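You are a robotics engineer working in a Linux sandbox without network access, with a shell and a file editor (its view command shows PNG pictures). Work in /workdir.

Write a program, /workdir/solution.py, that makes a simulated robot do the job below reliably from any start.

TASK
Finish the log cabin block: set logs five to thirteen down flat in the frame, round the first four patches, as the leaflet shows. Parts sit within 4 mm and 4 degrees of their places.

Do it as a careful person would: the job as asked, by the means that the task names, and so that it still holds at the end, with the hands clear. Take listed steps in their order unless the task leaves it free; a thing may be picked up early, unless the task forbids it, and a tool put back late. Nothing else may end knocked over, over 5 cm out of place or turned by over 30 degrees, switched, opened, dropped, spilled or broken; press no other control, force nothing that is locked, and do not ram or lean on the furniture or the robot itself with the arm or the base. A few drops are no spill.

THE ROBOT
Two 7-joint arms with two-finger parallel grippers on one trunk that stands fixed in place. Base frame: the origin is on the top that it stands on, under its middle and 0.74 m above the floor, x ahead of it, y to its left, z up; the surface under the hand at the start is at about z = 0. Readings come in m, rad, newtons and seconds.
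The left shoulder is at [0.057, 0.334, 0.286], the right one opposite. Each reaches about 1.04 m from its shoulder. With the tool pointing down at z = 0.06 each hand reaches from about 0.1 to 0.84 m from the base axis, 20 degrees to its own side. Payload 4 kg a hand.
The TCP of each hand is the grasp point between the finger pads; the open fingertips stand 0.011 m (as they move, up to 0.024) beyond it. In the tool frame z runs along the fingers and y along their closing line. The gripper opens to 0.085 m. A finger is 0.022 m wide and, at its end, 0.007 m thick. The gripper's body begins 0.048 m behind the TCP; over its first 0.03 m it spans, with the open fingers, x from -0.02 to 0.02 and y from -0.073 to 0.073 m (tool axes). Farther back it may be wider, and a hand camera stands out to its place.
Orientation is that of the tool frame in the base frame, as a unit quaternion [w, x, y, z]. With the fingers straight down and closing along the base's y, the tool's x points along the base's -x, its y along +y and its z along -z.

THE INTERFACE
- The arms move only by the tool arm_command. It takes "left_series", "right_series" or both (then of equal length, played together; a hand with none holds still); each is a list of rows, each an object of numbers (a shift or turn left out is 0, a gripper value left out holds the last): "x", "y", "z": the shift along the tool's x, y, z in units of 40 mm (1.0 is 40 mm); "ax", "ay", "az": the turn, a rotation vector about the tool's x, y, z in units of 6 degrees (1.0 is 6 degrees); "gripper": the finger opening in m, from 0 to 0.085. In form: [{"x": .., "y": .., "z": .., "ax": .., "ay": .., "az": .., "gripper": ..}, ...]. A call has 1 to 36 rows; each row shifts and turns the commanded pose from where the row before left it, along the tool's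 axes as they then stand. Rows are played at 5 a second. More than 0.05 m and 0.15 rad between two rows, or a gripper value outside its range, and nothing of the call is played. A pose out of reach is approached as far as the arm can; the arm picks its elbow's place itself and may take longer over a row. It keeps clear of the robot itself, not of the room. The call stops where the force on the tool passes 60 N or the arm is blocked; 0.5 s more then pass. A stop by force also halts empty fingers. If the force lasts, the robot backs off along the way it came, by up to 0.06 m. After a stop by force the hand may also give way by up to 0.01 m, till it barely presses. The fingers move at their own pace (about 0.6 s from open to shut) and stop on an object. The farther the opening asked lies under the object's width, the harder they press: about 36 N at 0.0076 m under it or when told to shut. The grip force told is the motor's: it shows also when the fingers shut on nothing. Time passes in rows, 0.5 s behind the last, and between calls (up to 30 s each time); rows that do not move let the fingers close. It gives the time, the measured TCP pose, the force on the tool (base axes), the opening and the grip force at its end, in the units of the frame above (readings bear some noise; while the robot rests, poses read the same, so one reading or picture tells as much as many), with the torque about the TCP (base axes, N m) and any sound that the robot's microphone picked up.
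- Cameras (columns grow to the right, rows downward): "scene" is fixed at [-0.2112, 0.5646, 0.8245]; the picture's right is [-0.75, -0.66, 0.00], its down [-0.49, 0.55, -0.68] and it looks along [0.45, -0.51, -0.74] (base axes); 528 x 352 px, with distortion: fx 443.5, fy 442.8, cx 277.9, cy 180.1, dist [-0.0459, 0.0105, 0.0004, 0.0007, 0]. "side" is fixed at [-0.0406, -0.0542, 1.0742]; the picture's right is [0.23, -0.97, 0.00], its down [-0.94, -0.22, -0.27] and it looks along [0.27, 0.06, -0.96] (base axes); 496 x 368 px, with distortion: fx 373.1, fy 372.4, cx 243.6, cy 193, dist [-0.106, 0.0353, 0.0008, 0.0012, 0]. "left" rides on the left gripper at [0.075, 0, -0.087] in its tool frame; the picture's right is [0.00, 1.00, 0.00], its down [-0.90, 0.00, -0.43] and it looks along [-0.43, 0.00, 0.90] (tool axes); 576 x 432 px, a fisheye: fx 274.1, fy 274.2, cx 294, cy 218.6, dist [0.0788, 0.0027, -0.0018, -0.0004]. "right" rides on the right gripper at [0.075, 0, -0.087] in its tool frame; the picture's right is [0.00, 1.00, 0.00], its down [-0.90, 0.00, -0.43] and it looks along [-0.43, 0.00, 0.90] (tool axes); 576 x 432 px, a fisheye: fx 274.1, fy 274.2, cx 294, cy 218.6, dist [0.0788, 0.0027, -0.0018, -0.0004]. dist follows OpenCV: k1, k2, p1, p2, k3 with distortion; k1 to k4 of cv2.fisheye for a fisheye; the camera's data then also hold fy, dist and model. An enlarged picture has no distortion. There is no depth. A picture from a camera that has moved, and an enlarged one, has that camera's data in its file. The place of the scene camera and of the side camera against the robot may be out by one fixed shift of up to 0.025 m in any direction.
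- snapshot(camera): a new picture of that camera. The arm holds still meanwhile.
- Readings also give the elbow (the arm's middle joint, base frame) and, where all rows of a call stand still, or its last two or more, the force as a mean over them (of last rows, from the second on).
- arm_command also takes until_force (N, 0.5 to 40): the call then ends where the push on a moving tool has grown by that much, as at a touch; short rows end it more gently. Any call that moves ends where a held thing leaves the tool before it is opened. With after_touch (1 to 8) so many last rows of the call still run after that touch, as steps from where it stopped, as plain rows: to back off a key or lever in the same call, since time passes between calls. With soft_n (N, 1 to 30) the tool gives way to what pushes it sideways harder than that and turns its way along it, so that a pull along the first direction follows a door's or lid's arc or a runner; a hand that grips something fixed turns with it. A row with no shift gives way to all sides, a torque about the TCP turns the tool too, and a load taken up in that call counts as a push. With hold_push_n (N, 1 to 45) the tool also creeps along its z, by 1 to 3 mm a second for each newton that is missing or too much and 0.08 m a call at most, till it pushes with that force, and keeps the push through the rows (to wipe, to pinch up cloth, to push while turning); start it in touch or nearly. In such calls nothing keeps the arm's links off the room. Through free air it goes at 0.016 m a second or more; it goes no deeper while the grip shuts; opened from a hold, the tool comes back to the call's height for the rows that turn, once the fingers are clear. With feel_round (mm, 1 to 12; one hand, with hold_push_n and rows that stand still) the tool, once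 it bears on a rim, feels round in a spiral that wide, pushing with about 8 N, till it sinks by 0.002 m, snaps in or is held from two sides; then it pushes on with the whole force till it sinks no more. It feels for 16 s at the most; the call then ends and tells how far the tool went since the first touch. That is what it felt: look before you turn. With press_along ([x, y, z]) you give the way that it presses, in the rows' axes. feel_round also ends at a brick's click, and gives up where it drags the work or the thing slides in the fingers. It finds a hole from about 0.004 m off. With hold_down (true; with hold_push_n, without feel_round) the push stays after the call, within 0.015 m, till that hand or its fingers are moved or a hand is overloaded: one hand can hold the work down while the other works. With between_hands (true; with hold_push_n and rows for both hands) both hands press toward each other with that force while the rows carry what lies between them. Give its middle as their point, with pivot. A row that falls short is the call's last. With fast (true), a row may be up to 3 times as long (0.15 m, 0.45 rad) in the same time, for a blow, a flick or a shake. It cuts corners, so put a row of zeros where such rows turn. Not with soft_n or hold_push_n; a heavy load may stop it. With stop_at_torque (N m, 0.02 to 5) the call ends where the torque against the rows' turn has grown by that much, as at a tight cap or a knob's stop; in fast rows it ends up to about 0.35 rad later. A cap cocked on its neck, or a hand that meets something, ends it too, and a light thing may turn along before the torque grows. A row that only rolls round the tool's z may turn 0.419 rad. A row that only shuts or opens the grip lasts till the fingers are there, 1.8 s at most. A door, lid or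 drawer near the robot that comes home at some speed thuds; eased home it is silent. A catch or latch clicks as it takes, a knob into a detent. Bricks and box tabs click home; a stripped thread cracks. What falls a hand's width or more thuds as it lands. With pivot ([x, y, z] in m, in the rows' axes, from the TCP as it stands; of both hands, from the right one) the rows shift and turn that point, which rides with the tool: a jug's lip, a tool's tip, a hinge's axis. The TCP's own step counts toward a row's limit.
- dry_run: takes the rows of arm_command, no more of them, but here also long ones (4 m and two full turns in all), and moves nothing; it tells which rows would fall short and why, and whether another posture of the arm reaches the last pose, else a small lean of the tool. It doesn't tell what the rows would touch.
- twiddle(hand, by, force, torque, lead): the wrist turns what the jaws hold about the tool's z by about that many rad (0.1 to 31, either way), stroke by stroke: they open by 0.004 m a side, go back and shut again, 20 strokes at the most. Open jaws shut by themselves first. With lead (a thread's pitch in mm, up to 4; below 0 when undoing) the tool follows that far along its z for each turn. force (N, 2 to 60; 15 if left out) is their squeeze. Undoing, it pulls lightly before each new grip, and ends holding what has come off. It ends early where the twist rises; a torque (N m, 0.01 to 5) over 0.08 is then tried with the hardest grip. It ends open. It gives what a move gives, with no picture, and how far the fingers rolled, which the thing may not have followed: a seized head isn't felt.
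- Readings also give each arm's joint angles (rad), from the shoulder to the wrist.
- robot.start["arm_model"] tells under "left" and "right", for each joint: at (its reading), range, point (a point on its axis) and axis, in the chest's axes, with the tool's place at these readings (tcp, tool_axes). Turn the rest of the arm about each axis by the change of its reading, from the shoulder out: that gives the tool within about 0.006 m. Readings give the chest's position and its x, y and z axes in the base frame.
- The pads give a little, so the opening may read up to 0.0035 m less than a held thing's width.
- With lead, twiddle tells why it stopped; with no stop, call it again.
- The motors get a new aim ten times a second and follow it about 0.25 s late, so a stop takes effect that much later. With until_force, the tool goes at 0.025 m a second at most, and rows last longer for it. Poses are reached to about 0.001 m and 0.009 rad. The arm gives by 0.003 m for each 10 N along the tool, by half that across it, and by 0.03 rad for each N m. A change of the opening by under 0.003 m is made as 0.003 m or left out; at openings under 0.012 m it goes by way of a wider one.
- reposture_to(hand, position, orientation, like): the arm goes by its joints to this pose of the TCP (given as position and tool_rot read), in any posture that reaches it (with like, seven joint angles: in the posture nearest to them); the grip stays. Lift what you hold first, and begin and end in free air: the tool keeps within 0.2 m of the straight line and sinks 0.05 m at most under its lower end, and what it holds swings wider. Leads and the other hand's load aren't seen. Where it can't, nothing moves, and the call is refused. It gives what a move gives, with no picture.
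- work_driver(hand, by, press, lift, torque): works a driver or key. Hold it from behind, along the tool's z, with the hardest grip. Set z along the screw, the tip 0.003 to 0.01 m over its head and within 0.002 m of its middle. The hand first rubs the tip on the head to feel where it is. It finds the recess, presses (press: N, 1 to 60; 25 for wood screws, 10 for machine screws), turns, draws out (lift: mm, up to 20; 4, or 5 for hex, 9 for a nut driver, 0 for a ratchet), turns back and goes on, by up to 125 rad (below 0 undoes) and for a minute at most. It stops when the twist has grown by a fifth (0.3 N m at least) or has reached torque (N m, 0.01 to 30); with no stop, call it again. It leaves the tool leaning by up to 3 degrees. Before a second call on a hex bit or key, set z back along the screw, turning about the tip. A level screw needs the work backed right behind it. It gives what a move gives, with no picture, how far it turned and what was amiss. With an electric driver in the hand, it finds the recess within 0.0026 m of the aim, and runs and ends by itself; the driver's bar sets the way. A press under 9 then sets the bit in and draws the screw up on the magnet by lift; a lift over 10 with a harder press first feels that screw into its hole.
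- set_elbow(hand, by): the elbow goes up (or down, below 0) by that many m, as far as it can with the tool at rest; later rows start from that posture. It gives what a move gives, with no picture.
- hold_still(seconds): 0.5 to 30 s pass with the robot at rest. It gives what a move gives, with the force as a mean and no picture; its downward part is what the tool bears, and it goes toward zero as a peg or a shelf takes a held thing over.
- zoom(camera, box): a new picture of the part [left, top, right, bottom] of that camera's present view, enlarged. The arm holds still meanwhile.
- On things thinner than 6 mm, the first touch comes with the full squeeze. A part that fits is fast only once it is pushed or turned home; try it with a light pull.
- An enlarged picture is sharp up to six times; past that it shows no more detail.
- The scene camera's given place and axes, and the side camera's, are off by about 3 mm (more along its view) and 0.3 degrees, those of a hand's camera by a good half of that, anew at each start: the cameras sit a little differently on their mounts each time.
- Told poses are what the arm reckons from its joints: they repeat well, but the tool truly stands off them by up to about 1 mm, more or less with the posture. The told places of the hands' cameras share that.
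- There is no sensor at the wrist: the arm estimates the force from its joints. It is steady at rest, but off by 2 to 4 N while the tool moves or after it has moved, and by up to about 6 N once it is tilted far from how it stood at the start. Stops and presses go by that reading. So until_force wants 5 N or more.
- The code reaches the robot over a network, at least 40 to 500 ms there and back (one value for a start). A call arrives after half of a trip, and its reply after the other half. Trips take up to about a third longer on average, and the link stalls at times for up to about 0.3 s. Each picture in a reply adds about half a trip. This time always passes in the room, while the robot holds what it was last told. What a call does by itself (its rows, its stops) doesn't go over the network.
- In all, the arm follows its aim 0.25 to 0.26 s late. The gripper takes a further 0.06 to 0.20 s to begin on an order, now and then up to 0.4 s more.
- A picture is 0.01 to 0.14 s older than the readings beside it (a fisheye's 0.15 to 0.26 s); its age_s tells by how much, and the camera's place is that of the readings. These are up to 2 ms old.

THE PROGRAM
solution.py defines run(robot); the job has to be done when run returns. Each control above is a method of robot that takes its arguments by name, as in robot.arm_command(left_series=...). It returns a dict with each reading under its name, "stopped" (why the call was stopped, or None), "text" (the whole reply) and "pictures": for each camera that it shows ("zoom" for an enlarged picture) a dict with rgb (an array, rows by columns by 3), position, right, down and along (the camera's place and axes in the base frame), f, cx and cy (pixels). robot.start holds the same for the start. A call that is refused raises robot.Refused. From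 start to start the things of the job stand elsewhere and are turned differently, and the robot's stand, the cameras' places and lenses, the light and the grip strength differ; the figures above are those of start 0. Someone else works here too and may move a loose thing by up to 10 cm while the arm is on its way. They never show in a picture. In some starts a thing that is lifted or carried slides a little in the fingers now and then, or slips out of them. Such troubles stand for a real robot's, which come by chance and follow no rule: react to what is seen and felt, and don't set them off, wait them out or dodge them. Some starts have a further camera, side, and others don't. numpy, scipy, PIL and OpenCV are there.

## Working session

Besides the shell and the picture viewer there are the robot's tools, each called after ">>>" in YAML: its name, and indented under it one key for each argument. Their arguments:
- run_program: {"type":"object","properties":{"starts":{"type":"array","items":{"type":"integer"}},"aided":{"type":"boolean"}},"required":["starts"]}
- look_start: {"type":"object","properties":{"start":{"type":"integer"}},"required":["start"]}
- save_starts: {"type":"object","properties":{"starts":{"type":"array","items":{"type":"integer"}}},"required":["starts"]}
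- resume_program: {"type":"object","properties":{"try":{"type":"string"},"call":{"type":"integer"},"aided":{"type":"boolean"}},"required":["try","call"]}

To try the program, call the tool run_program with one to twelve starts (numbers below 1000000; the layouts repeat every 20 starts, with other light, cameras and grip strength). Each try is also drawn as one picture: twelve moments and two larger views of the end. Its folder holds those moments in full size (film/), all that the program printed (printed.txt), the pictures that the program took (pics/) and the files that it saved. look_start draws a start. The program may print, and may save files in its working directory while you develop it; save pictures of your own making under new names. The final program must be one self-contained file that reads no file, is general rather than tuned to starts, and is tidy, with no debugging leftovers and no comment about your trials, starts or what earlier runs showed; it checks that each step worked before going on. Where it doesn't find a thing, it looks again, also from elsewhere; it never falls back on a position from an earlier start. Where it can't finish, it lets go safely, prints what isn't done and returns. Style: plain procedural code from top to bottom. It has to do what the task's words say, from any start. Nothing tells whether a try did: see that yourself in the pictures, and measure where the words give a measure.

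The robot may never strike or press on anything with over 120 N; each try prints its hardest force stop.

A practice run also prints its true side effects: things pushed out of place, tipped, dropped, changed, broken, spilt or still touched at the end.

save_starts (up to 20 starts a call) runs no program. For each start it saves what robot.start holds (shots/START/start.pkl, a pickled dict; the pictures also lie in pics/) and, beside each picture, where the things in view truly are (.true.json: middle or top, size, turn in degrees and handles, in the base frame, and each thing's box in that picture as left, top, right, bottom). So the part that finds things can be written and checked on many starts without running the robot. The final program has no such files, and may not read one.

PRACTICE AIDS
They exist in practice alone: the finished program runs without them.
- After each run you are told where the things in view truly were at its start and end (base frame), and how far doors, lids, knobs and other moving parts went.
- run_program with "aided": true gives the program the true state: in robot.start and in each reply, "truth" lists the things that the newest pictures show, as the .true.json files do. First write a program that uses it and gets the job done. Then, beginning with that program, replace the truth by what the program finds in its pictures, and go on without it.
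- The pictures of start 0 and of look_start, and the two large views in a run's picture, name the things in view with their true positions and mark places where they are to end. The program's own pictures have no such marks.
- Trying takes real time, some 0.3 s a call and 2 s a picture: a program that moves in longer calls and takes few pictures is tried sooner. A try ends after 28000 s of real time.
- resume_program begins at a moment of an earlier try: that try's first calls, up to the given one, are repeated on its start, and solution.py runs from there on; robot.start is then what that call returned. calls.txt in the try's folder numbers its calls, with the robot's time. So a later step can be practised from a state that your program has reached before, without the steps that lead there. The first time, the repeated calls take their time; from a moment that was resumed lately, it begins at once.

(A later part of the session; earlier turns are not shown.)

```bash
cd /workdir && cat src/e_main.py
```

```text
# ---------------------------------------------------------------- taking stock

def by_frame(job, log):
    return abs((inv(job["frame"]) @ log)[:2, 3]).max() < RIM_OUTER + WIDTH


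def note_frame(job, rough):
    """Takes a rough pose of the frame only if it shows that the frame has been moved."""
    if job["frame"] is None or mismatch(job["frame"], rough, np.array([RIM_OUTER, RIM_OUTER, 0])) > 0.012:
        job["frame"] = rough


def take_stock(job, views):
    """Finds the frame, the leaflet, the trays and the loose logs; tells whether the first two were seen."""
    score, frame = find_frame(views, np.eye(4) if job["frame"] is None else job["frame"])
    leaflet = find_leaflet(views)
    if score < 0.5 or leaflet is None:
        return False
    note_frame(job, frame)
    inside = {number: log for number, log in job["logs"].items() if by_frame(job, log) and log[2, 3] > FLOOR_Z}
    job.update(leaflet=leaflet, walls=find_walls(views), trays=find_trays(views), logs=inside)
    matches = [(*find_log(job, views, number), number) for number in LOGS if number not in known_logs(job, None)]
    for score, pose, number in sorted(matches, key=lambda match: -match[0]):
        taken = any(box_distance(pose[:3, 3], other, half_size(n)) < 0.005 for n, other in job["logs"].items())
        if score > (0.8 if len(views) == 2 else 0.55) and not taken:
            job["logs"][number] = flat_fit(job, views, number, pose, other_boxes(job, number))
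            job["homes"].setdefault(number, job["logs"][number])
    return True


def look_from(job, x, outward, z, yaw):
    """The views from a place, mirrored for the right hand, of the hands that can see."""
    views = []
    for hand in job["eyes"]:
        if reposture(job, hand, hand_down(x, SIDES[hand] * outward, z, SIDES[hand] * yaw)):
            views.append(look(job, hand))
        park(job, hand)
    return views


def survey(job, number):
    """Looks over the table from above, and from more places until a log is found."""
    for hand in SIDES:
        park(job, hand)
    views = [look(job, hand) for hand in job["eyes"]]
    if len(views) == 1:
        views += look_from(job, 0.36, -0.1, 0.4, 0)
    lookouts = [(0.25, 0.12, 0.36, 0), (0.44, 0.3, 0.42, 0.5)]
    while not (take_stock(job, views) and number in job["logs"]) and lookouts:
        views += look_from(job, *lookouts.pop(0))
    if job["frame"] is None:
        raise Trouble("the frame or the leaflet was not found")


def calibrate(job, hand):
    """Measures how a hand's camera sits and which way round the frame lies, from views from three sides."""
    for enough in (0.8, 0.7, 0.5):
        views = []
        for quarter in (-1, 0, 1):
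            column = [hand_down(*job["frame"][:2, 3], z, SIDES[hand] * quarter * np.pi / 2) for z in (0.19, 0.25, 0.32)]
            clear = [tool for tool in column if path_clearance(job, hand, [tool]) > 0.01]
            if clear and go_to(job, hand, clear[0]):
                views.append(look(job, hand))
        if len(views) > 1:
            frame, mount, _ = fit_frame(views, job["frame"], [], mount_spread=0.002)
            leaves = job["leaves"] + sum(leafiness(view, frame, mount) for view in views)
            frame = at_height(levelled(frame), 0) @ turn(z=leaves.argmax() * np.pi / 2)
            frame, mount, share = fit_frame(views, frame, [], mount_spread=0.002)
            if share > enough:
                job["mount"][hand] = mount
                job.update(frame=at_height(levelled(frame), 0), leaves=np.roll(leaves, -leaves.argmax()))
                return
        survey(job, min(LOGS))
    raise Trouble(f"the {hand} camera did not get a steady view of the frame")


def track_frame(job, views, boxes):
    """Measures the frame in close views from one hand; tells whether it was seen well."""
    fits = [fit_frame(views, start, cloth_boxes({**job, "frame": start}, None) + boxes)
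            for start in (job["frame"], find_frame(views, job["frame"])[1])]
    frame, _, share = max(fits, key=lambda fit: fit[2])
    if share > 0.45:
        job["frame"] = at_height(levelled(frame), 0)
    return share > 0.45


def check_block(job, views):
    """Counts the outermost laid logs as loose again where views show them out of their places."""
    for number in sorted(job["laid"])[-4:]:
        place = place_of(job["frame"], number)
        log = flat_fit(job, views, number, place)
        if mismatch(log, place, half_size(number)) > 0.0045 and log_is_there(job, views, number, log):
            print(f"log {number} was pushed out of its place")
            job["laid"].remove(number)
            job["logs"][number] = log


def look_instead(job, blind, guess):
    """Takes a hand that cannot see out of the way, and brings the other as near over a place as it gets."""
    hand = other_hand(blind)
    park(job, blind)
    x, y, _ = guess[:3, 3] - SHOULDERS[hand]
    for short, side in itertools.product(np.arange(0, 0.41, 0.05), (-1, 1)):
        tool = flat_pose(*guess[:2, 3], 0, np.arctan2(y, x)) @ hand_down(-short, 0, 0.14 + short / 2, side * np.pi / 2)
        if norm(wrist_of(tool) - SHOULDERS[hand]) < 0.69 and path_clearance(job, hand, [tool]) > 0.015:
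            if go_to(job, hand, tool):
                return hand
    raise Trouble(f"the {hand} camera did not get near enough")


def inspect(job, hand, number, guess, close=False):
    """Measures a log under the raised hand from two sides. Where it is not seen, its pose is forgotten.

    It is sought widely round the guess, unless it is expected close to it and is found there.
    """
    if hand not in job["eyes"]:
        hand = look_instead(job, hand, guess)
    middle, across, views = job["aim"][hand], levelled(guess)[:3, 1], []
    set_opening(job, hand, WIDE_OPEN)
    for side in (-1, 1):
        tools = [shift(*side * step * across) @ middle for step in (0.045, 0.03, 0.015)]
        move(job, hand, [next((tool for tool in tools if path_clearance(job, hand, [tool]) > 0.005), middle)])
        views.append(look(job, hand))
    job["logs"].pop(number, None)
    frame_seen = by_frame(job, guess) and track_frame(job, views, [(guess, half_size(number))])
    for reaches in [[0.006]] * close + [[0.03, 0.006]]:
        pose = guess
        for reach in reaches:
            pose = resting_pose(job, views, number, pose, reach)
        if log_is_there(job, views, number, pose):
            job["logs"][number] = pose
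            break
    if frame_seen and number in job["logs"]:
        check_block(job, views)


def stroke_tool(point, opening, facing=0.0, pitch=0.0):
    """The tool pose that has the fingertips on both sides of a level pose, along its y, and just as low."""
    above = hand_down(0, 0, FINGER_WIDTH / 2 * abs(np.sin(pitch)), facing)
    return point @ above @ turn(y=pitch) @ shift(z=-fingertip(opening))


def reach_over(job, number, opening, strokes):
    """Brings a hand over the start of the first stroke that one can make; gives the hand and the tool's path.

    A stroke is a list of level poses for the fingertips.
    """
    for stroke in strokes:
        choices = []
        for hand, facing, degrees in itertools.product(SIDES, (0, np.pi), range(-30, 41, 10)):
            path = [stroke_tool(point, opening, facing, np.radians(degrees)) for point in stroke]
            room = path_clearance(job, hand, [shift(z=0.09) @ path[0], *path, shift(z=0.09) @ path[-1]])
            if room > 0.002:
                at_hand = job["aim"][hand][2, 3] < 0.3
                choices.append((0.0004 * abs(degrees) - min(room, 0.02) - 0.001 * at_hand, hand, path))
        for _, hand, path in sorted(choices, key=lambda choice: choice[0])[:2]:
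            if go_to(job, hand, shift(z=0.09) @ path[0]):
                set_opening(job, hand, opening)
                return hand, path
    raise Trouble(f"no hand can get at log {number}")


def seek(job, number):
    """Finds a log from above, or else from close over each side of the frame, where a pale one hardly shows."""
    survey(job, number)
    for quarter in range(4):
        if number not in job["logs"]:
            side = place_of(job["frame"], 6 + (number + quarter - 6) % 4)
            inspect(job, reach_over(job, number, WIDE_OPEN, [[carried(side)]])[0], number, side)
    if number not in job["logs"]:
        raise Trouble(f"log {number} was not found")


# ---------------------------------------------------------------- taking a log

def in_place(job, number, tolerance):
    log, place = job["logs"].get(number), place_of(job["frame"], number)
    return log is not None and mismatch(same_way(log, place), place, half_size(number)) < tolerance


def leans(log):
    return abs(log[2, 2]) < 0.9995


def steep(log):
    return abs(log[2, 1]) > 0.37


def goal_of(job, number, aside):
    return job["homes"][number] if aside else place_of(job["frame"], number)


def approach(job, number, aside):
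    """Brings a hand over a log and measures it, until the plan suits how it lies. None if no hand can take it."""
    for _ in range(4):
        expected = job["logs"][number]
        plan = None if steep(expected) else plan_transfer(job, number, goal_of(job, number, aside))
        if plan is None:
            return None
        hand, tool = plan["hand"], expected @ plan["grip"]
        if not go_to(job, hand, shift(z=0.09) @ tool):
            job["barred"].append((hand, tool))
            raise Trouble(f"the hand did not get over log {number}")
        set_opening(job, hand, plan["opening"])
        plain = hand in job["eyes"] and not leans(expected) and not by_frame(job, expected)
        if plain:
            views = [look(job, hand)]
            job["logs"][number] = log = resting_pose(job, views, number, expected, 0.008)
            plain = not leans(log) and log_is_there(job, views, number, log)
        if not plain:
            inspect(job, hand, number, expected, close=True)
            if number not in job["logs"]:
                raise Trouble(f"log {number} is not where it was")
            job["logs"][number] = log = same_way(job["logs"][number], expected)
        change = mismatch(expected, log, half_size(number))
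        room = finger_room(job, number, log @ plan["grip"], plan["opening"])
        if change < 0.004 and room > plan["fingers"] - 0.001 or change < 0.015 and room > 0.002:
            return {**plan, "fingers": room}
    raise Trouble(f"log {number} did not lie still")


def grasp(job, number, plan):
    """Looks once more from close by, then takes the log and lifts it."""
    hand, log = plan["hand"], job["logs"][number]
    if not go_to(job, hand, shift(z=0.09) @ log @ plan["grip"]):
        raise Trouble(f"the hand did not get over log {number}")
    set_opening(job, hand, plan["opening"])
    move(job, hand, [shift(z=0.025) @ log @ plan["grip"]], until_force=12)
    if hand in job["eyes"]:
        view, spread = look(job, hand), np.array([0.002, 0.002, 0, 0, 0, 0.02])
        log = fit_log([view], [outline_fields(job, view, number)], number, log, spread)[1]
        if mismatch(job["logs"][number], log, half_size(number)) > 0.004 or not log_is_there(job, [view], number, log):
            raise Trouble(f"log {number} was moved")
    tool = log @ plan["grip"]
    move(job, hand, [tool @ shift(z=-0.018), tool], step=0.005, until_force=8)
    if norm(measured_tool(job, hand)[:3, 3] - tool[:3, 3]) > 0.0025:
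        job["barred"].append((hand, tool))
        raise Trouble(f"the fingers met something beside log {number}")
    set_opening(job, hand, WIDTH - 0.011)
    if not holds(job, hand):
        job["barred"].append((hand, tool))
        raise Trouble(f"the fingers did not close on log {number}")
    del job["logs"][number]
    if not move(job, hand, [shift(z=0.015) @ tool, carried(log) @ plan["grip"]], step=0.012) or not holds(job, hand):
        raise Trouble(f"log {number} did not come up")


# ---------------------------------------------------------------- setting a log down

def carry(job, number, plan, goal):
    """Carries the held log to above a goal."""
    hand = plan["hand"]
    over = carried(goal) @ plan["end_for_end"] @ plan["grip"]
    path, room = carry_path(job, hand, number, plan["grip"], job["aim"][hand], over)
    if room <= 0:
        raise Trouble(f"there is no clear way for log {number}")
    for part in (path[1:7], path[7:]):
        if not move(job, hand, part) or not holds(job, hand):
            raise Trouble(f"log {number} did not get to its place")
        if abs(job["reading"][hand + "_joint angles"][2]) > 0.35:
            job["reading"] = job["robot"].set_elbow(hand=hand, by=0.2)


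def line_up(job, number, plan):
    """Brings the held log over its place and looks, until the frame is seen well and stands still."""
    hand, lift = plan["hand"], 0.0
    carry(job, number, plan, place_of(job["frame"], number))
    for _ in range(8):
        view, before = look(job, hand), place_of(job["frame"], number)
        if not holds(job, hand):
            raise Trouble(f"log {number} slipped out")
        held = job["aim"][hand] @ inv(plan["grip"]), half_size(number) + 0.002
        if not track_frame(job, [view], [held]):
            lift = min(lift + 0.03, 0.09)
            if not move(job, hand, [shift(z=CARRY_Z + lift - held[0][2, 3]) @ job["aim"][hand]]):
                break
            score, rough = find_frame([look(job, eye) for eye in job["eyes"]], job["frame"])
            if score > 0.35:
                note_frame(job, rough)
        elif mismatch(before, place_of(job["frame"], number), half_size(number)) < 0.0025:
            return
        if mismatch(before, place_of(job["frame"], number), half_size(number)) > 0.012:
            carry(job, number, plan, place_of(job["frame"], number))
    raise Trouble(f"log {number} could not be lined up with its place")


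def set_in(job, number, plan):
    """Lowers the log till the fingertips are just above the block, moves it up to the block and lets it sink in."""
    hand, place = plan["hand"], place_of(job["frame"], number)
    tool = place @ plan["end_for_end"] @ plan["grip"]
    tool = shift(z=TOP_Z + 0.001 - finger_points(tool, WIDTH)[:, 2].min()) @ tool
    outward = place[:3, 1]
    if not move(job, hand, [shift(*0.005 * outward + [0, 0, 0.012]) @ tool], step=0.012, until_force=12):
        raise Trouble(f"log {number} did not get down to its place")
    move(job, hand, [shift(*0.005 * outward) @ tool, shift(*-0.0002 * outward) @ tool], step=0.003, until_force=8)
    set_opening(job, hand, WIDTH + 0.003)
    set_opening(job, hand, WIDTH + 0.012)


def let_go(job, hand):
    """Sets down what the hand still holds, opens it, and raises it."""
    if holds(job, hand):
        move(job, hand, [at_height(job["aim"][hand], 0.025)], step=0.005, until_force=8)
        set_opening(job, hand, WIDTH + 0.01)
    if job["aim"][hand][2, 3] < 0.13:
        move(job, hand, [at_height(job["aim"][hand], 0.145)])


def transfer(job, number, plan, aside):
    """Takes a log, sets it in its place or back where it came from, and looks where it has come to lie.

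    A hand that cannot see lays it on the middle of the block, for the other hand to take.
    """
    hand, went_in = plan["hand"], False
    try:
        grasp(job, number, plan)
        if aside:
            carry(job, number, plan, job["homes"][number])
        elif hand not in job["eyes"]:
            carry(job, number, plan, flat_pose(*job["frame"][:3, 3], yaw_of(place_of(job["frame"], number))))
        else:
            line_up(job, number, plan)
            set_in(job, number, plan)
            went_in = True
    except Trouble as trouble:
        print(trouble)
    guess = job["logs"].get(number, job["aim"][hand] @ inv(plan["grip"]))
    let_go(job, hand)
    inspect(job, hand, number, guess, close=went_in)


# ---------------------------------------------------------------- freeing a log that the fingers cannot take

def way_is_free(job, number, goal):
    """Whether a log can slide from where it lies to a goal, seen from above."""
    log, half, boxes = job["logs"][number], half_size(number), other_boxes(job, number)
    start = at_height(levelled(log), transform(log, CORNERS * half)[:, 2].min() + HEIGHT / 2)
    way, outline = inv(start) @ same_way(goal, start), box_edges(half - [0, 0, 0.002], 0.005)[0]
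    poses = [start @ flat_pose(*part * way[:2, 3], 0, part * yaw_of(way)) for part in np.linspace(0, 1, 9)]
    gaps = [min(box_distance(transform(pose, outline), *box).min() for box in boxes) for pose in poses]
    return gaps[-1] > -0.0005 and min(gaps) > min(gaps[0], 0) - 0.002


def slide_home(job, number):
    """Slides a log over the frame's floor to its place, under the fingertips, and looks where it lies then."""
    log = job["logs"][number]
    place = same_way(place_of(job["frame"], number), log)
    top = transform(log, CORNERS * [SPREAD / 2, WIDTH / 2, HEIGHT / 2])[:, 2].max()
    way = (place - log)[:2, 3]
    overshoot = shift(*0.0018 * way / max(norm(way), 0.002))
    stroke = [at_height(levelled(pose), top) @ turn(z=np.pi / 2) for pose in (log, overshoot @ place)]
    hand, (start, end) = reach_over(job, number, SPREAD, [stroke])
    move(job, hand, [shift(z=0.005) @ start], step=0.015, until_force=12)
    move(job, hand, [shift(z=-0.012) @ start], step=0.002, until_force=5)
    if job["reading"]["stopped"]:
        end, down = at_height(end, job["aim"][hand][2, 3]), (-end[2, :3]).tolist()
        move(job, hand, [job["aim"][hand], end, end, end], step=0.002, hold_push_n=7, press_along=down)
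    let_go(job, hand)
    inspect(job, hand, number, place)


def push(job, number, opening, strokes):
    """Pushes a log with the first stroke that clears other things, and looks where it lies then."""
    level, clear = levelled(job["logs"][number]), []
    for stroke in strokes:
        raised = [[shift(z=z) @ point for point in stroke] for z in np.arange(0, 0.0111, 0.001)]
        rooms = [min(finger_room(job, number, stroke_tool(at, opening), opening) for at in points) for points in raised]
        clear += [points for points, room in zip(raised, rooms) if room > 0.001][:1]
    hand, path = reach_over(job, number, opening, clear)
    move(job, hand, [shift(z=0.02) @ path[0]], step=0.015, until_force=12)
    move(job, hand, path, step=0.004, until_force=10)
    guess = shift(*0.7 * (job["aim"][hand] - path[0])[:2, 3]) @ level
    let_go(job, hand)
    inspect(job, hand, number, guess)


def push_free(job, number, aside):
    """Pushes a log by one end to where a hand can take it best. A slanting push swings that end a little."""
    log, half, choices = job["logs"][number], half_size(number)[0], []
    ways = (0.03, 0), (0.03, 1), (0.03, -1), (0.06, 0), (0.06, 1), (0.06, -1), (0.1, 0), (0.14, 0)
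    for (along, side), facing in itertools.product(ways, (0, np.pi)):
        swing = 0.22 * side * along
        goal = levelled(log @ turn(z=facing)) @ flat_pose(along, swing / 2, 0, -swing / (2 * half))
        if way_is_free(job, number, goal):
            plan = plan_transfer({**job, "logs": {**job["logs"], number: goal}}, number, goal_of(job, number, aside))
            end = levelled(log @ turn(z=facing) @ shift(-half, 0, 0.004 - HEIGHT / 2))
            stroke = [end @ shift(-0.021), end @ shift(-0.009), end @ shift(along - 0.009, 0.013 * side + swing)]
            choices.append((min(plan["fingers"], 0.002) if plan else -1, stroke))
    push(job, number, SHUT, [stroke for _, stroke in sorted(choices, key=lambda choice: -choice[0])])


def topple(job, number):
    """Pushes a steep log off what it leans on, or one on its side over toward more room."""
    log, half, boxes = job["logs"][number], half_size(number), other_boxes(job, number)
    level = levelled(log)
    corners = transform(inv(level) @ log, CORNERS * half)

    def room_toward(side):
        beside = transform(level, [[x, side * y, 0] for x in np.linspace(-half[0], half[0], 9) for y in (0.02, 0.035)])
        return np.min([box_distance(beside, *box) for box in boxes], axis=0).clip(0, HEIGHT).sum()

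    if log[2, 2] > 0.45:
        sides, z, climb = [np.sign(level[:3, 1] @ log[:3, 2])], corners[:, 2].min() + HEIGHT + 0.001, 0
    else:
        sides, z, climb = sorted((-1, 1), key=room_toward, reverse=True), 0.003, 0.016
    first = SPREAD / 2 - corners[:, 1].max() - 0.005
    push(job, number, SPREAD, [[level @ shift(0, side * first, z), level @ shift(0, side * (first + 0.028), z + climb)]
                               for side in sides])


# ---------------------------------------------------------------- the job

def work_on(job, number, aside, tolerance):
    """Has one go at bringing a log into its place, or aside, and counts it as laid once it is seen there."""
    if number not in job["logs"]:
        seek(job, number)
    plan, place = approach(job, number, aside), place_of(job["frame"], number)
    if steep(job["logs"][number]):
        topple(job, number)
    elif in_place(job, number, tolerance):
        pass
    elif plan and plan["fingers"] > 0.0005 and len(job["barred"]) < 2:
        transfer(job, number, plan, aside)
    else:
        job["barred"] = []
        if not aside and in_place(job, number, 0.06) and way_is_free(job, number, place):
            slide_home(job, number)
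        else:
            push_free(job, number, aside)
    if in_place(job, number, tolerance):
        del job["logs"][number]
        job["laid"].append(number)


def lay(job, number):
    """Works until a log and all before it are seen in their places.

    Earlier logs that got out of place come first; if the log lies on top of the block, it is set aside for that.
    """
    job["logs"].pop(number, None)
    job["barred"] = []
    for go in range(1, 25):
        first, log = min(set(LOGS) - set(job["laid"])), job["logs"].get(number)
        aside = first < number and log is not None and log[2, 3] > TOP_Z and not steep(log) and number in job["homes"]
        try:
            work_on(job, number if aside else first, aside, tolerance=min(0.003 + go / 8000, 0.004))
        except Trouble as trouble:
            print(trouble)
        if all(earlier in job["laid"] for earlier in LOGS if earlier <= number):
            return
        if go % 8 == 0:
            for earlier in sorted(job["laid"])[-4:]:
                job["laid"].remove(earlier)
                job["logs"][earlier] = place_of(job["frame"], earlier)
    raise Trouble(f"log {number} did not get into its place")


def run(robot):
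    job = dict(robot=robot, reading=robot.start, table={}, mount={hand: np.eye(4) for hand in SIDES},
               frame=None, leaves=np.zeros(4), leaflet=None, logs={}, homes={}, laid=[], barred=[])
    job["aim"] = {hand: measured_tool(job, hand) for hand in SIDES}
    job["eyes"] = [hand for hand in SIDES if shows_enough(robot.start["pictures"][hand])]
    try:
        survey(job, min(LOGS))
        for hand in job["eyes"]:
            calibrate(job, hand)
        for number in LOGS:
            lay(job, number)
        for hand in SIDES:
            park(job, hand)
    except (Trouble, robot.Refused) as trouble:
        print(f"Stopped: {trouble}. Not laid: logs {[number for number in LOGS if number not in job['laid']]}.")
        for hand in SIDES:
            let_go(job, hand)
```

```bash
cd /workdir && cat src/a_head.py src/b_see.py src/d_move.py
```

```text
"""Finish the log cabin block: lay logs five to thirteen in the frame, in order.

Poses are 4 x 4 matrices in the base frame; lengths are in m and angles in rad.
A log's axes: x along it, z up, origin at its middle. The frame's axes: x toward
places 5, 9 and 13, y toward places 8 and 12, origin on the table under its middle.
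"""
import itertools

import cv2
import numpy as np
from numpy.linalg import inv, norm
from scipy.optimize import least_squares
from scipy.spatial.transform import Rotation

# The block. Each log has its colour, its length and the middle of its place.
LOGS = {
    5: ("red", 0.1009, 0.0349, 0.0),
    6: ("pale", 0.1009, 0.0, -0.0667),
    7: ("pale", 0.1326, -0.0667, -0.0159),
    8: ("pink", 0.1326, -0.0159, 0.0667),
    9: ("red", 0.1644, 0.0667, 0.0),
    10: ("pale", 0.1644, 0.0, -0.0984),
    11: ("pale", 0.1961, -0.0984, -0.0159),
    12: ("red", 0.1961, -0.0159, 0.0984),
    13: ("red", 0.2279, 0.0984, 0.0),
}
WIDTH, HEIGHT, EDGE_INSET = 0.031, 0.016, 0.0003
FLOOR_Z, RIM_Z, TOP_Z = 0.018, 0.026, 0.034
SEAM, OUTER_LINE, BORDER, RIM_INNER, RIM_OUTER = 0.019, 0.0825, 0.114, 0.1153, 0.1313
TRAY_HALF, TRAY_WALL, TRAY_Z, TRAY_RIM_Z = (0.13, 0.155), 0.006, 0.008, 0.011
LEAFLET_WIDTH, LEAFLET_DEPTH, LEAFLET_HEIGHT = 0.42, 0.193, 0.265

# The robot. The hand is modelled by spheres (x, y, z, radius) in the tool frame.
SIDES = {"left": 1, "right": -1}
SHOULDERS = {hand: np.array([0.06, 0.33 * side, 0.2858]) for hand, side in SIDES.items()}
UPPER_ARM, FOREARM, WRIST = 0.4207, 0.3144, 0.3095
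JOINT_LOW = np.array([-2.9, -2.1, -2.9, 0.35, -2.8, -1.95, -np.pi])
JOINT_HIGH = np.array([2.9, 2.1, 2.9, 2.49, 2.8, 1.95, np.pi])
FINGER_WIDTH = 0.022
HAND_SPHERES = np.array([
    [0, 0.022, 0.012, 0.012], [0, -0.022, 0.012, 0.012],
    [0, 0.035, -0.02, 0.018], [0, -0.035, -0.02, 0.018],
    [0, 0.05, -0.06, 0.022], [0, -0.05, -0.06, 0.022],
    [0.08, 0, -0.09, 0.035], [0.055, 0, -0.16, 0.04],
    [0, 0, -0.1, 0.045], [0, 0, -0.17, 0.046], [0, 0, -0.24, 0.048], [0, 0, -WRIST, 0.055]])
CAMERA_MOUNT = np.array([[0, -0.9014, -0.4329, 0.075], [1, 0, 0, 0], [0, -0.4329, 0.9014, -0.087], [0, 0, 0, 1]])
WIDE_OPEN, SPREAD, SHUT, CARRY_Z = 0.085, 0.06, 0.0, 0.062

# Maps of the table as seen from above.
CELL = 0.003
MAP = np.stack(np.meshgrid(np.arange(-0.1, 0.85, CELL), np.arange(-0.8, 0.7, CELL), indexing="ij"), axis=-1)
CORNERS = np.array(list(itertools.product((-1, 1), repeat=3)))


class Trouble(Exception):
    """A step did not work; the message says what was seen or felt."""


# ---------------------------------------------------------------- geometry

def shift(x=0.0, y=0.0, z=0.0):
    pose = np.eye(4)
    pose[:3, 3] = x, y, z
    return pose


def turn(x=0.0, y=0.0, z=0.0):
    """The pose that turns by a rotation vector."""
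    pose = np.eye(4)
    pose[:3, :3] = cv2.Rodrigues(np.array([x, y, z], float))[0]
    return pose


def moved(pose, step):
    """A pose shifted and turned in its own axes by six numbers."""
    return pose @ shift(*step[:3]) @ turn(*step[3:])


def flat_pose(x, y, z, yaw):
    return shift(x, y, z) @ turn(z=yaw)


def hand_down(x, y, z, yaw):
    """A tool pose with the fingers straight down and the camera on the side of yaw."""
    return flat_pose(x, y, z, yaw) @ turn(x=np.pi)


def at_height(pose, z):
    return shift(z=z - pose[2, 3]) @ pose


def transform(pose, points):
    return np.asarray(points) @ pose[:3, :3].T + pose[:3, 3]


def yaw_of(pose):
    return np.arctan2(pose[1, 0], pose[0, 0])


def levelled(pose):
    return flat_pose(*pose[:3, 3], yaw_of(pose))


def rotation_vector(pose):
    return Rotation.from_matrix(pose[:3, :3]).as_rotvec()


def wrap(angle, period=2 * np.pi):
    return (angle + period / 2) % period - period / 2


def fingertip(opening):
    """How far the fingertips stand beyond the TCP."""
    return 0.0237 - 0.0127 * (opening / 0.085) ** 3


def half_size(number):
    return np.array([LOGS[number][1], WIDTH, HEIGHT]) / 2


def place_of(frame, number):
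    """Where a log belongs; the y axis of its place points away from the centre."""
    _, _, u, v = LOGS[number]
    return frame @ flat_pose(u, v, FLOOR_Z + HEIGHT / 2, -np.pi / 2 * number)


def same_way(log, like):
    """A log's pose, turned end for end and over where that brings its axes nearer to another's."""
    turned = [log @ np.diag([x, y, x * y, 1]) for x in (1, -1) for y in (1, -1)]
    return max(turned, key=lambda pose: np.trace(inv(like) @ pose))


def mismatch(a, b, half):
    """How far a box's corners move at most from one pose to another."""
    return norm(transform(a, CORNERS * half) - transform(b, CORNERS * half), axis=1).max()


def box_distance(points, pose, half):
    """The distance of points from a box, negative inside it."""
    beyond = np.abs(transform(inv(pose), points)) - half
    return norm(np.maximum(beyond, 0), axis=-1) + np.minimum(beyond.max(axis=-1), 0)


def walled_boxes(pose, half_x, half_y, wall, floor_z, rim_z):
    """The floor and the four walls of a frame or tray."""
    boxes = [(pose @ shift(z=floor_z / 2), np.array([half_x, half_y, floor_z / 2]))]
    for side in (-1, 1):
        boxes += [(pose @ shift(side * (half_x - wall / 2), 0, rim_z / 2), np.array([wall / 2, half_y, rim_z / 2])),
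                  (pose @ shift(0, side * (half_y - wall / 2), rim_z / 2), np.array([half_x, wall / 2, rim_z / 2]))]
    return boxes


def known_logs(job, but):
    logs = {**job["logs"], **{number: place_of(job["frame"], number) for number in job["laid"]}}
    return {number: pose for number, pose in logs.items() if number != but}


def cloth_boxes(job, but):
    """The first four patches, as one, and all known logs but one."""
    patches = job["frame"] @ shift(-0.0159, 0, FLOOR_Z + HEIGHT / 2), np.array([0.0346, 0.0505, HEIGHT / 2])
    return [patches] + [(pose, half_size(number)) for number, pose in known_logs(job, but).items()]


def other_boxes(job, number):
    """All that a log may lie on or against, apart from the table."""
    boxes = walled_boxes(job["frame"], RIM_OUTER, RIM_OUTER, RIM_OUTER - RIM_INNER, FLOOR_Z, RIM_Z)
    for tray in job["trays"]:
        boxes += walled_boxes(tray, *TRAY_HALF, TRAY_WALL, TRAY_Z, TRAY_RIM_Z)
    return boxes + cloth_boxes(job, number)


# ---------------------------------------------------------------- pictures

def ramp(values, low, high):
    return np.clip((values - low) / (high - low), 0, 1)


def blur(image, sigma):
    return cv2.GaussianBlur(image, (0, 0), sigma)


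def grow(mask, pixels):
    return cv2.dilate(mask.astype(np.uint8), np.ones((2 * pixels + 1, 2 * pixels + 1), np.uint8)) > 0


def sample(image, pixels):
    """An image's values at a table of pixels, 0 outside it."""
    return cv2.remap(image, pixels.astype(np.float32), None, cv2.INTER_LINEAR)


def project(view, points, camera=None):
    """The pixels at which a fisheye view shows points."""
    x, y, z = np.moveaxis(transform(inv(view["camera"] if camera is None else camera), points), -1, 0)
    radius = np.sqrt(x * x + y * y) + 1e-9
    angle = np.minimum(np.arctan2(radius, z), 1.6)
    scale = angle * np.polyval([*view["dist"][::-1], 1], angle * angle) / radius
    return np.stack([view["f"] * x * scale + view["cx"], view["fy"] * y * scale + view["cy"]], axis=-1)


def box_edges(half, spacing):
    """Short pieces of a box's edges: their middles, their extents and the normals of their two faces."""
    pieces = []
    for axis, sign_a, sign_b in itertools.product(range(3), (-1, 1), (-1, 1)):
        face_a, face_b = sign_a * np.eye(3)[axis - 2], sign_b * np.eye(3)[axis - 1]
        count = int(2 * half[axis] / spacing) + 1
        extent = np.cross(face_a, face_b) * 2 * half[axis] / count
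        pieces += [((face_a + face_b) * half + (index - (count - 1) / 2) * extent, extent, face_a, face_b)
                   for index in range(count)]
    return np.array(pieces).transpose(1, 0, 2)


def pixel_rays(view):
    """The direction in the base frame in which each pixel of a fisheye view looks."""
    rows, columns = np.indices(view["tones"].shape[:2])
    x, y = (columns - view["cx"]) / view["f"], (rows - view["cy"]) / view["fy"]
    radius, angles = np.hypot(x, y) + 1e-9, np.linspace(0, 1.6, 200)
    angle = np.interp(radius, angles * np.polyval([*view["dist"][::-1], 1], angles * angles), angles)
    return np.dstack([x, y, radius / np.tan(angle)]) @ view["camera"][:3, :3].T


def heights_seen(view, boxes):
    """For each pixel, the height at which it first meets one of the boxes; -1 where it meets none."""
    heights, eye = np.full(view["tones"].shape[:2], -1, np.float32), view["camera"][:3, 3]
    for pose, half in boxes:
        grid = np.mgrid[-1:1:9j, -1:1:9j, -1:1:2j].reshape(3, -1).T
        outline = np.maximum(project(view, transform(pose, grid * half)), 2).astype(int)
        (left, top), (right, bottom) = outline.min(axis=0) - 2, outline.max(axis=0) + 3
        rays = view["rays"][top:bottom, left:right]
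        local = np.tensordot(pose[:3, :3], rays, (0, 2)) + 1e-12
        walls = [(side * half - transform(inv(pose), eye))[:, None, None] / local for side in (-1, 1)]
        enter, leave = np.minimum(*walls).max(axis=0), np.maximum(*walls).min(axis=0)
        met = np.where((0 < enter) & (enter < leave), eye[2] + enter * rays[..., 2], -1)
        heights[top:bottom, left:right] = np.maximum(heights[top:bottom, left:right], met)
    return heights


def covered_by(view, boxes):
    return heights_seen(view, boxes) > -1


def unhidden(job, view):
    """The part of a view that is inside the lens's circle and not behind the gripper or an arm."""
    tool, opening = job["aim"][view["hand"]], job["reading"][view["hand"] + "_width"]
    gripper = [(tool @ shift(z=-0.085), np.array([0.02, 0.073, 0.022]))]
    for side in (-1, 1):
        tip = tool @ shift(0, side * opening / 2, fingertip(opening))
        gripper += [(tip @ shift(0, side * 0.0045, -0.019), np.array([0.012, 0.0055, 0.02])),
                    (tip @ shift(0, side * 0.014, -0.075), np.array([0.018, 0.016, 0.024])),
                    (tip @ shift(0, side * 0.03, -0.078) @ turn(x=side * 0.75), np.array([0.016, 0.014, 0.04]))]
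    hidden = covered_by(view, gripper).astype(np.uint8)
    for hand, shoulder in SHOULDERS.items():
        joints = [shoulder * [1, 1, 0], shoulder, job["reading"][hand + "_elbow"], wrist_of(job["aim"][hand])]
        if hand != view["hand"]:
            joints.append(job["aim"][hand][:3, 3])
        points = np.vstack([np.linspace(start, end, 12) for start, end in zip(joints, joints[1:])])
        for point, pixel in zip(transform(inv(view["camera"]), points), project(view, points)):
            if point[2] > 0.08:
                cv2.circle(hidden, tuple(pixel.astype(int).tolist()), int(0.052 * view["f"] / norm(point)), 1, -1)
    rows, columns = np.indices(hidden.shape)
    return (hidden == 0) & (np.hypot(columns - view["cx"], rows - view["cy"]) < 1.13 * view["f"])


def make_view(job, hand, picture):
    """A picture's camera and soft masks of its colours, judged against the green table."""
    told = shift(*picture["position"])
    axes = np.transpose([picture[key] for key in ("right", "down", "along")])
    told[:3, :3] = Rotation.from_matrix(axes).as_matrix()
    red, green, blue = np.log(blur(picture["rgb"].astype(np.float32), 0.8) + 4).transpose(2, 0, 1)
    tones = np.dstack([red + blue - 2 * green, red - blue, green])
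    if hand not in job["table"]:
        job["table"][hand] = np.median(tones[(tones[..., 0] < -0.14) & (green > 4.2)], axis=0)
    view = {key: picture[key] for key in ("f", "fy", "cx", "cy", "dist")}
    view.update(hand=hand, told=told, camera=told @ job["mount"][hand], tones=tones - job["table"][hand])
    purple, warm, light = view["tones"].transpose(2, 0, 1)
    view["rays"] = pixel_rays(view)
    view["seen"] = unhidden(job, view)
    # Overexposure takes the colour cast out of white and leaves only a tinge of pink.
    warm = warm + ramp(green, 5.45, 5.53) * (0.08 - warm)
    beyond_white = np.minimum(tones[..., 0], purple - 0.22)
    tinge = np.maximum(ramp(purple, 0.33, 0.43), ramp(red, 5.48, 5.53) * ramp(beyond_white, 0.03, 0.09))
    view["red"] = ramp(purple, 0.38, 0.58)
    view["pink"] = np.maximum(view["red"], tinge * ramp(purple - warm, -0.02, 0.08) * ramp(light, -0.6, -0.4))
    view["pale"] = (ramp(purple, 0.06, 0.14) * (1 - view["pink"])
                    * ramp(warm, -0.22, -0.1) * ramp(warm, 0.27, 0.19) * ramp(light, -0.8, -0.5))
    view["brown"] = ramp(purple, 0.12, 0.24) * (1 - view["red"]) * ramp(warm, 0.14, 0.26)
    view["table"] = ramp(purple, 0.14, 0.06) * ramp(abs(warm), 0.2, 0.1)
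    view["tray"] = ramp(warm, -0.15, -0.25)
    return view


def shows_enough(picture):
    """Whether a camera is of use: its picture is neither burnt out nor black."""
    return 25 < np.median(picture["rgb"][..., 1]) < 235


def look(job, hand):
    job["reading"] = job["robot"].hold_still(seconds=0.5)
    return make_view(job, hand, job["robot"].snapshot(camera=hand)["pictures"][hand])


# ---------------------------------------------------------------- moving

def other_hand(hand):
    return "left" if hand == "right" else "right"


def measured_tool(job, hand):
    w, x, y, z = job["reading"][hand + "_tool_rot"]
    pose = shift(*job["reading"][hand + "_position"])
    pose[:3, :3] = Rotation.from_quat([x, y, z, w]).as_matrix()
    return pose


def rows_through(start, path, step):
    """The rows that take the tool through a path in straight pieces."""
    rows, pose = [], start
    for goal in path:
        travel, rotation = goal[:3, 3] - pose[:3, 3], rotation_vector(inv(pose) @ goal)
        count = int(max(norm(travel) / step, norm(rotation) / 0.12)) + 1
        for _ in range(count):
            numbers = np.r_[pose[:3, :3].T @ travel / 0.04, rotation / np.radians(6)] / count
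            rows.append(dict(zip(("x", "y", "z", "ax", "ay", "az"), numbers.tolist())))
            pose = shift(*travel / count) @ pose @ turn(*rotation / count)
    return rows


def move(job, hand, path, step=0.025, **options):
    """Moves the tool through a path; tells whether it arrived."""
    rows = rows_through(job["aim"][hand], path, step)
    for first in range(0, len(rows), 36):
        job["reading"] = job["robot"].arm_command(**{hand + "_series": rows[first:first + 36]}, **options)
        if job["reading"]["stopped"] or "out of reach" in job["reading"]["text"]:
            break
    tool = measured_tool(job, hand)
    miss = np.inf if job["reading"]["stopped"] else norm(tool[:3, 3] - path[-1][:3, 3])
    job["aim"][hand] = path[-1] if miss < 0.0015 else tool
    return miss < 0.004


def set_opening(job, hand, opening):
    job["reading"] = job["robot"].arm_command(**{hand + "_series": [{"gripper": opening}]})


def holds(job, hand):
    return abs(job["reading"][hand + "_width"] - WIDTH) < 0.004 and job["reading"][hand + "_grasp_force"] > 8


def reposture(job, hand, tool, may_split=True):
    """Goes by the joints into the elbow-up posture at a tool pose; tells whether it arrived."""
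    x, y, z, w = Rotation.from_matrix(tool[:3, :3]).as_quat()
    like = np.clip(joints_for(hand, tool), -3.04, 3.04)
    try:
        job["reading"] = job["robot"].reposture_to(
            hand=hand, position=tool[:3, 3].tolist(), orientation=[w, x, y, z], like=like.tolist())
    except job["robot"].Refused:
        halfway = at_height(sweep(hand, job["aim"][hand], tool)[6], 0.34)
        return (may_split and path_clearance(job, hand, [halfway]) > 0
                and reposture(job, hand, halfway, False) and reposture(job, hand, tool, False))
    arrived = not job["reading"]["stopped"] and norm(measured_tool(job, hand)[:3, 3] - tool[:3, 3]) < 0.004
    job["aim"][hand] = tool if arrived else measured_tool(job, hand)
    return arrived


def poses_above(job, hand, tool):
    """The clear poses straight above a tool pose, the highest first."""
    column = [at_height(tool, z) for z in (0.3, 0.25, 0.2, 0.16, 0.13) if z > tool[2, 3]] + [tool]
    return [pose for index, pose in enumerate(column) if path_clearance(job, hand, column[index:]) > 0]


def lift_clear(job, hand):
    """Lifts the hand straight up out of the things on the table."""
    tool = job["aim"][hand]
    if tool[2, 3] < 0.24 and job["leaflet"] is not None:
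        goal = [*poses_above(job, hand, tool), at_height(tool, max(tool[2, 3], 0.15))][0]
        move(job, hand, [goal], step=0.035)


def park(job, hand):
    """Takes the hand high over its own half of the table, from where its camera sees all of it."""
    side = SIDES[hand]
    tool = hand_down(0.34, 0.3 * side, 0.5, side * np.pi / 2)
    if norm(job["aim"][hand] - tool) > 0.01:
        lift_clear(job, hand)
        if not reposture(job, hand, tool):
            raise Trouble(f"the {hand} hand did not get back up")
        set_opening(job, hand, WIDE_OPEN)


def go_to(job, hand, tool):
    """Brings the empty hand to a tool pose above the things on the table; tells whether it arrived."""
    park(job, other_hand(hand))
    start = job["aim"][hand]
    near = norm(start[:3, 3] - tool[:3, 3]) < 0.12 and norm(rotation_vector(inv(start) @ tool)) < 0.6
    if near and path_clearance(job, hand, sweep(hand, start, tool)) > 0:
        return move(job, hand, [at_height(start, max(start[2, 3], tool[2, 3])), tool])
    lift_clear(job, hand)
    for above in poses_above(job, hand, tool):
        if reposture(job, hand, above):
            return above is tool or move(job, hand, [tool], step=0.035)
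    return False
```

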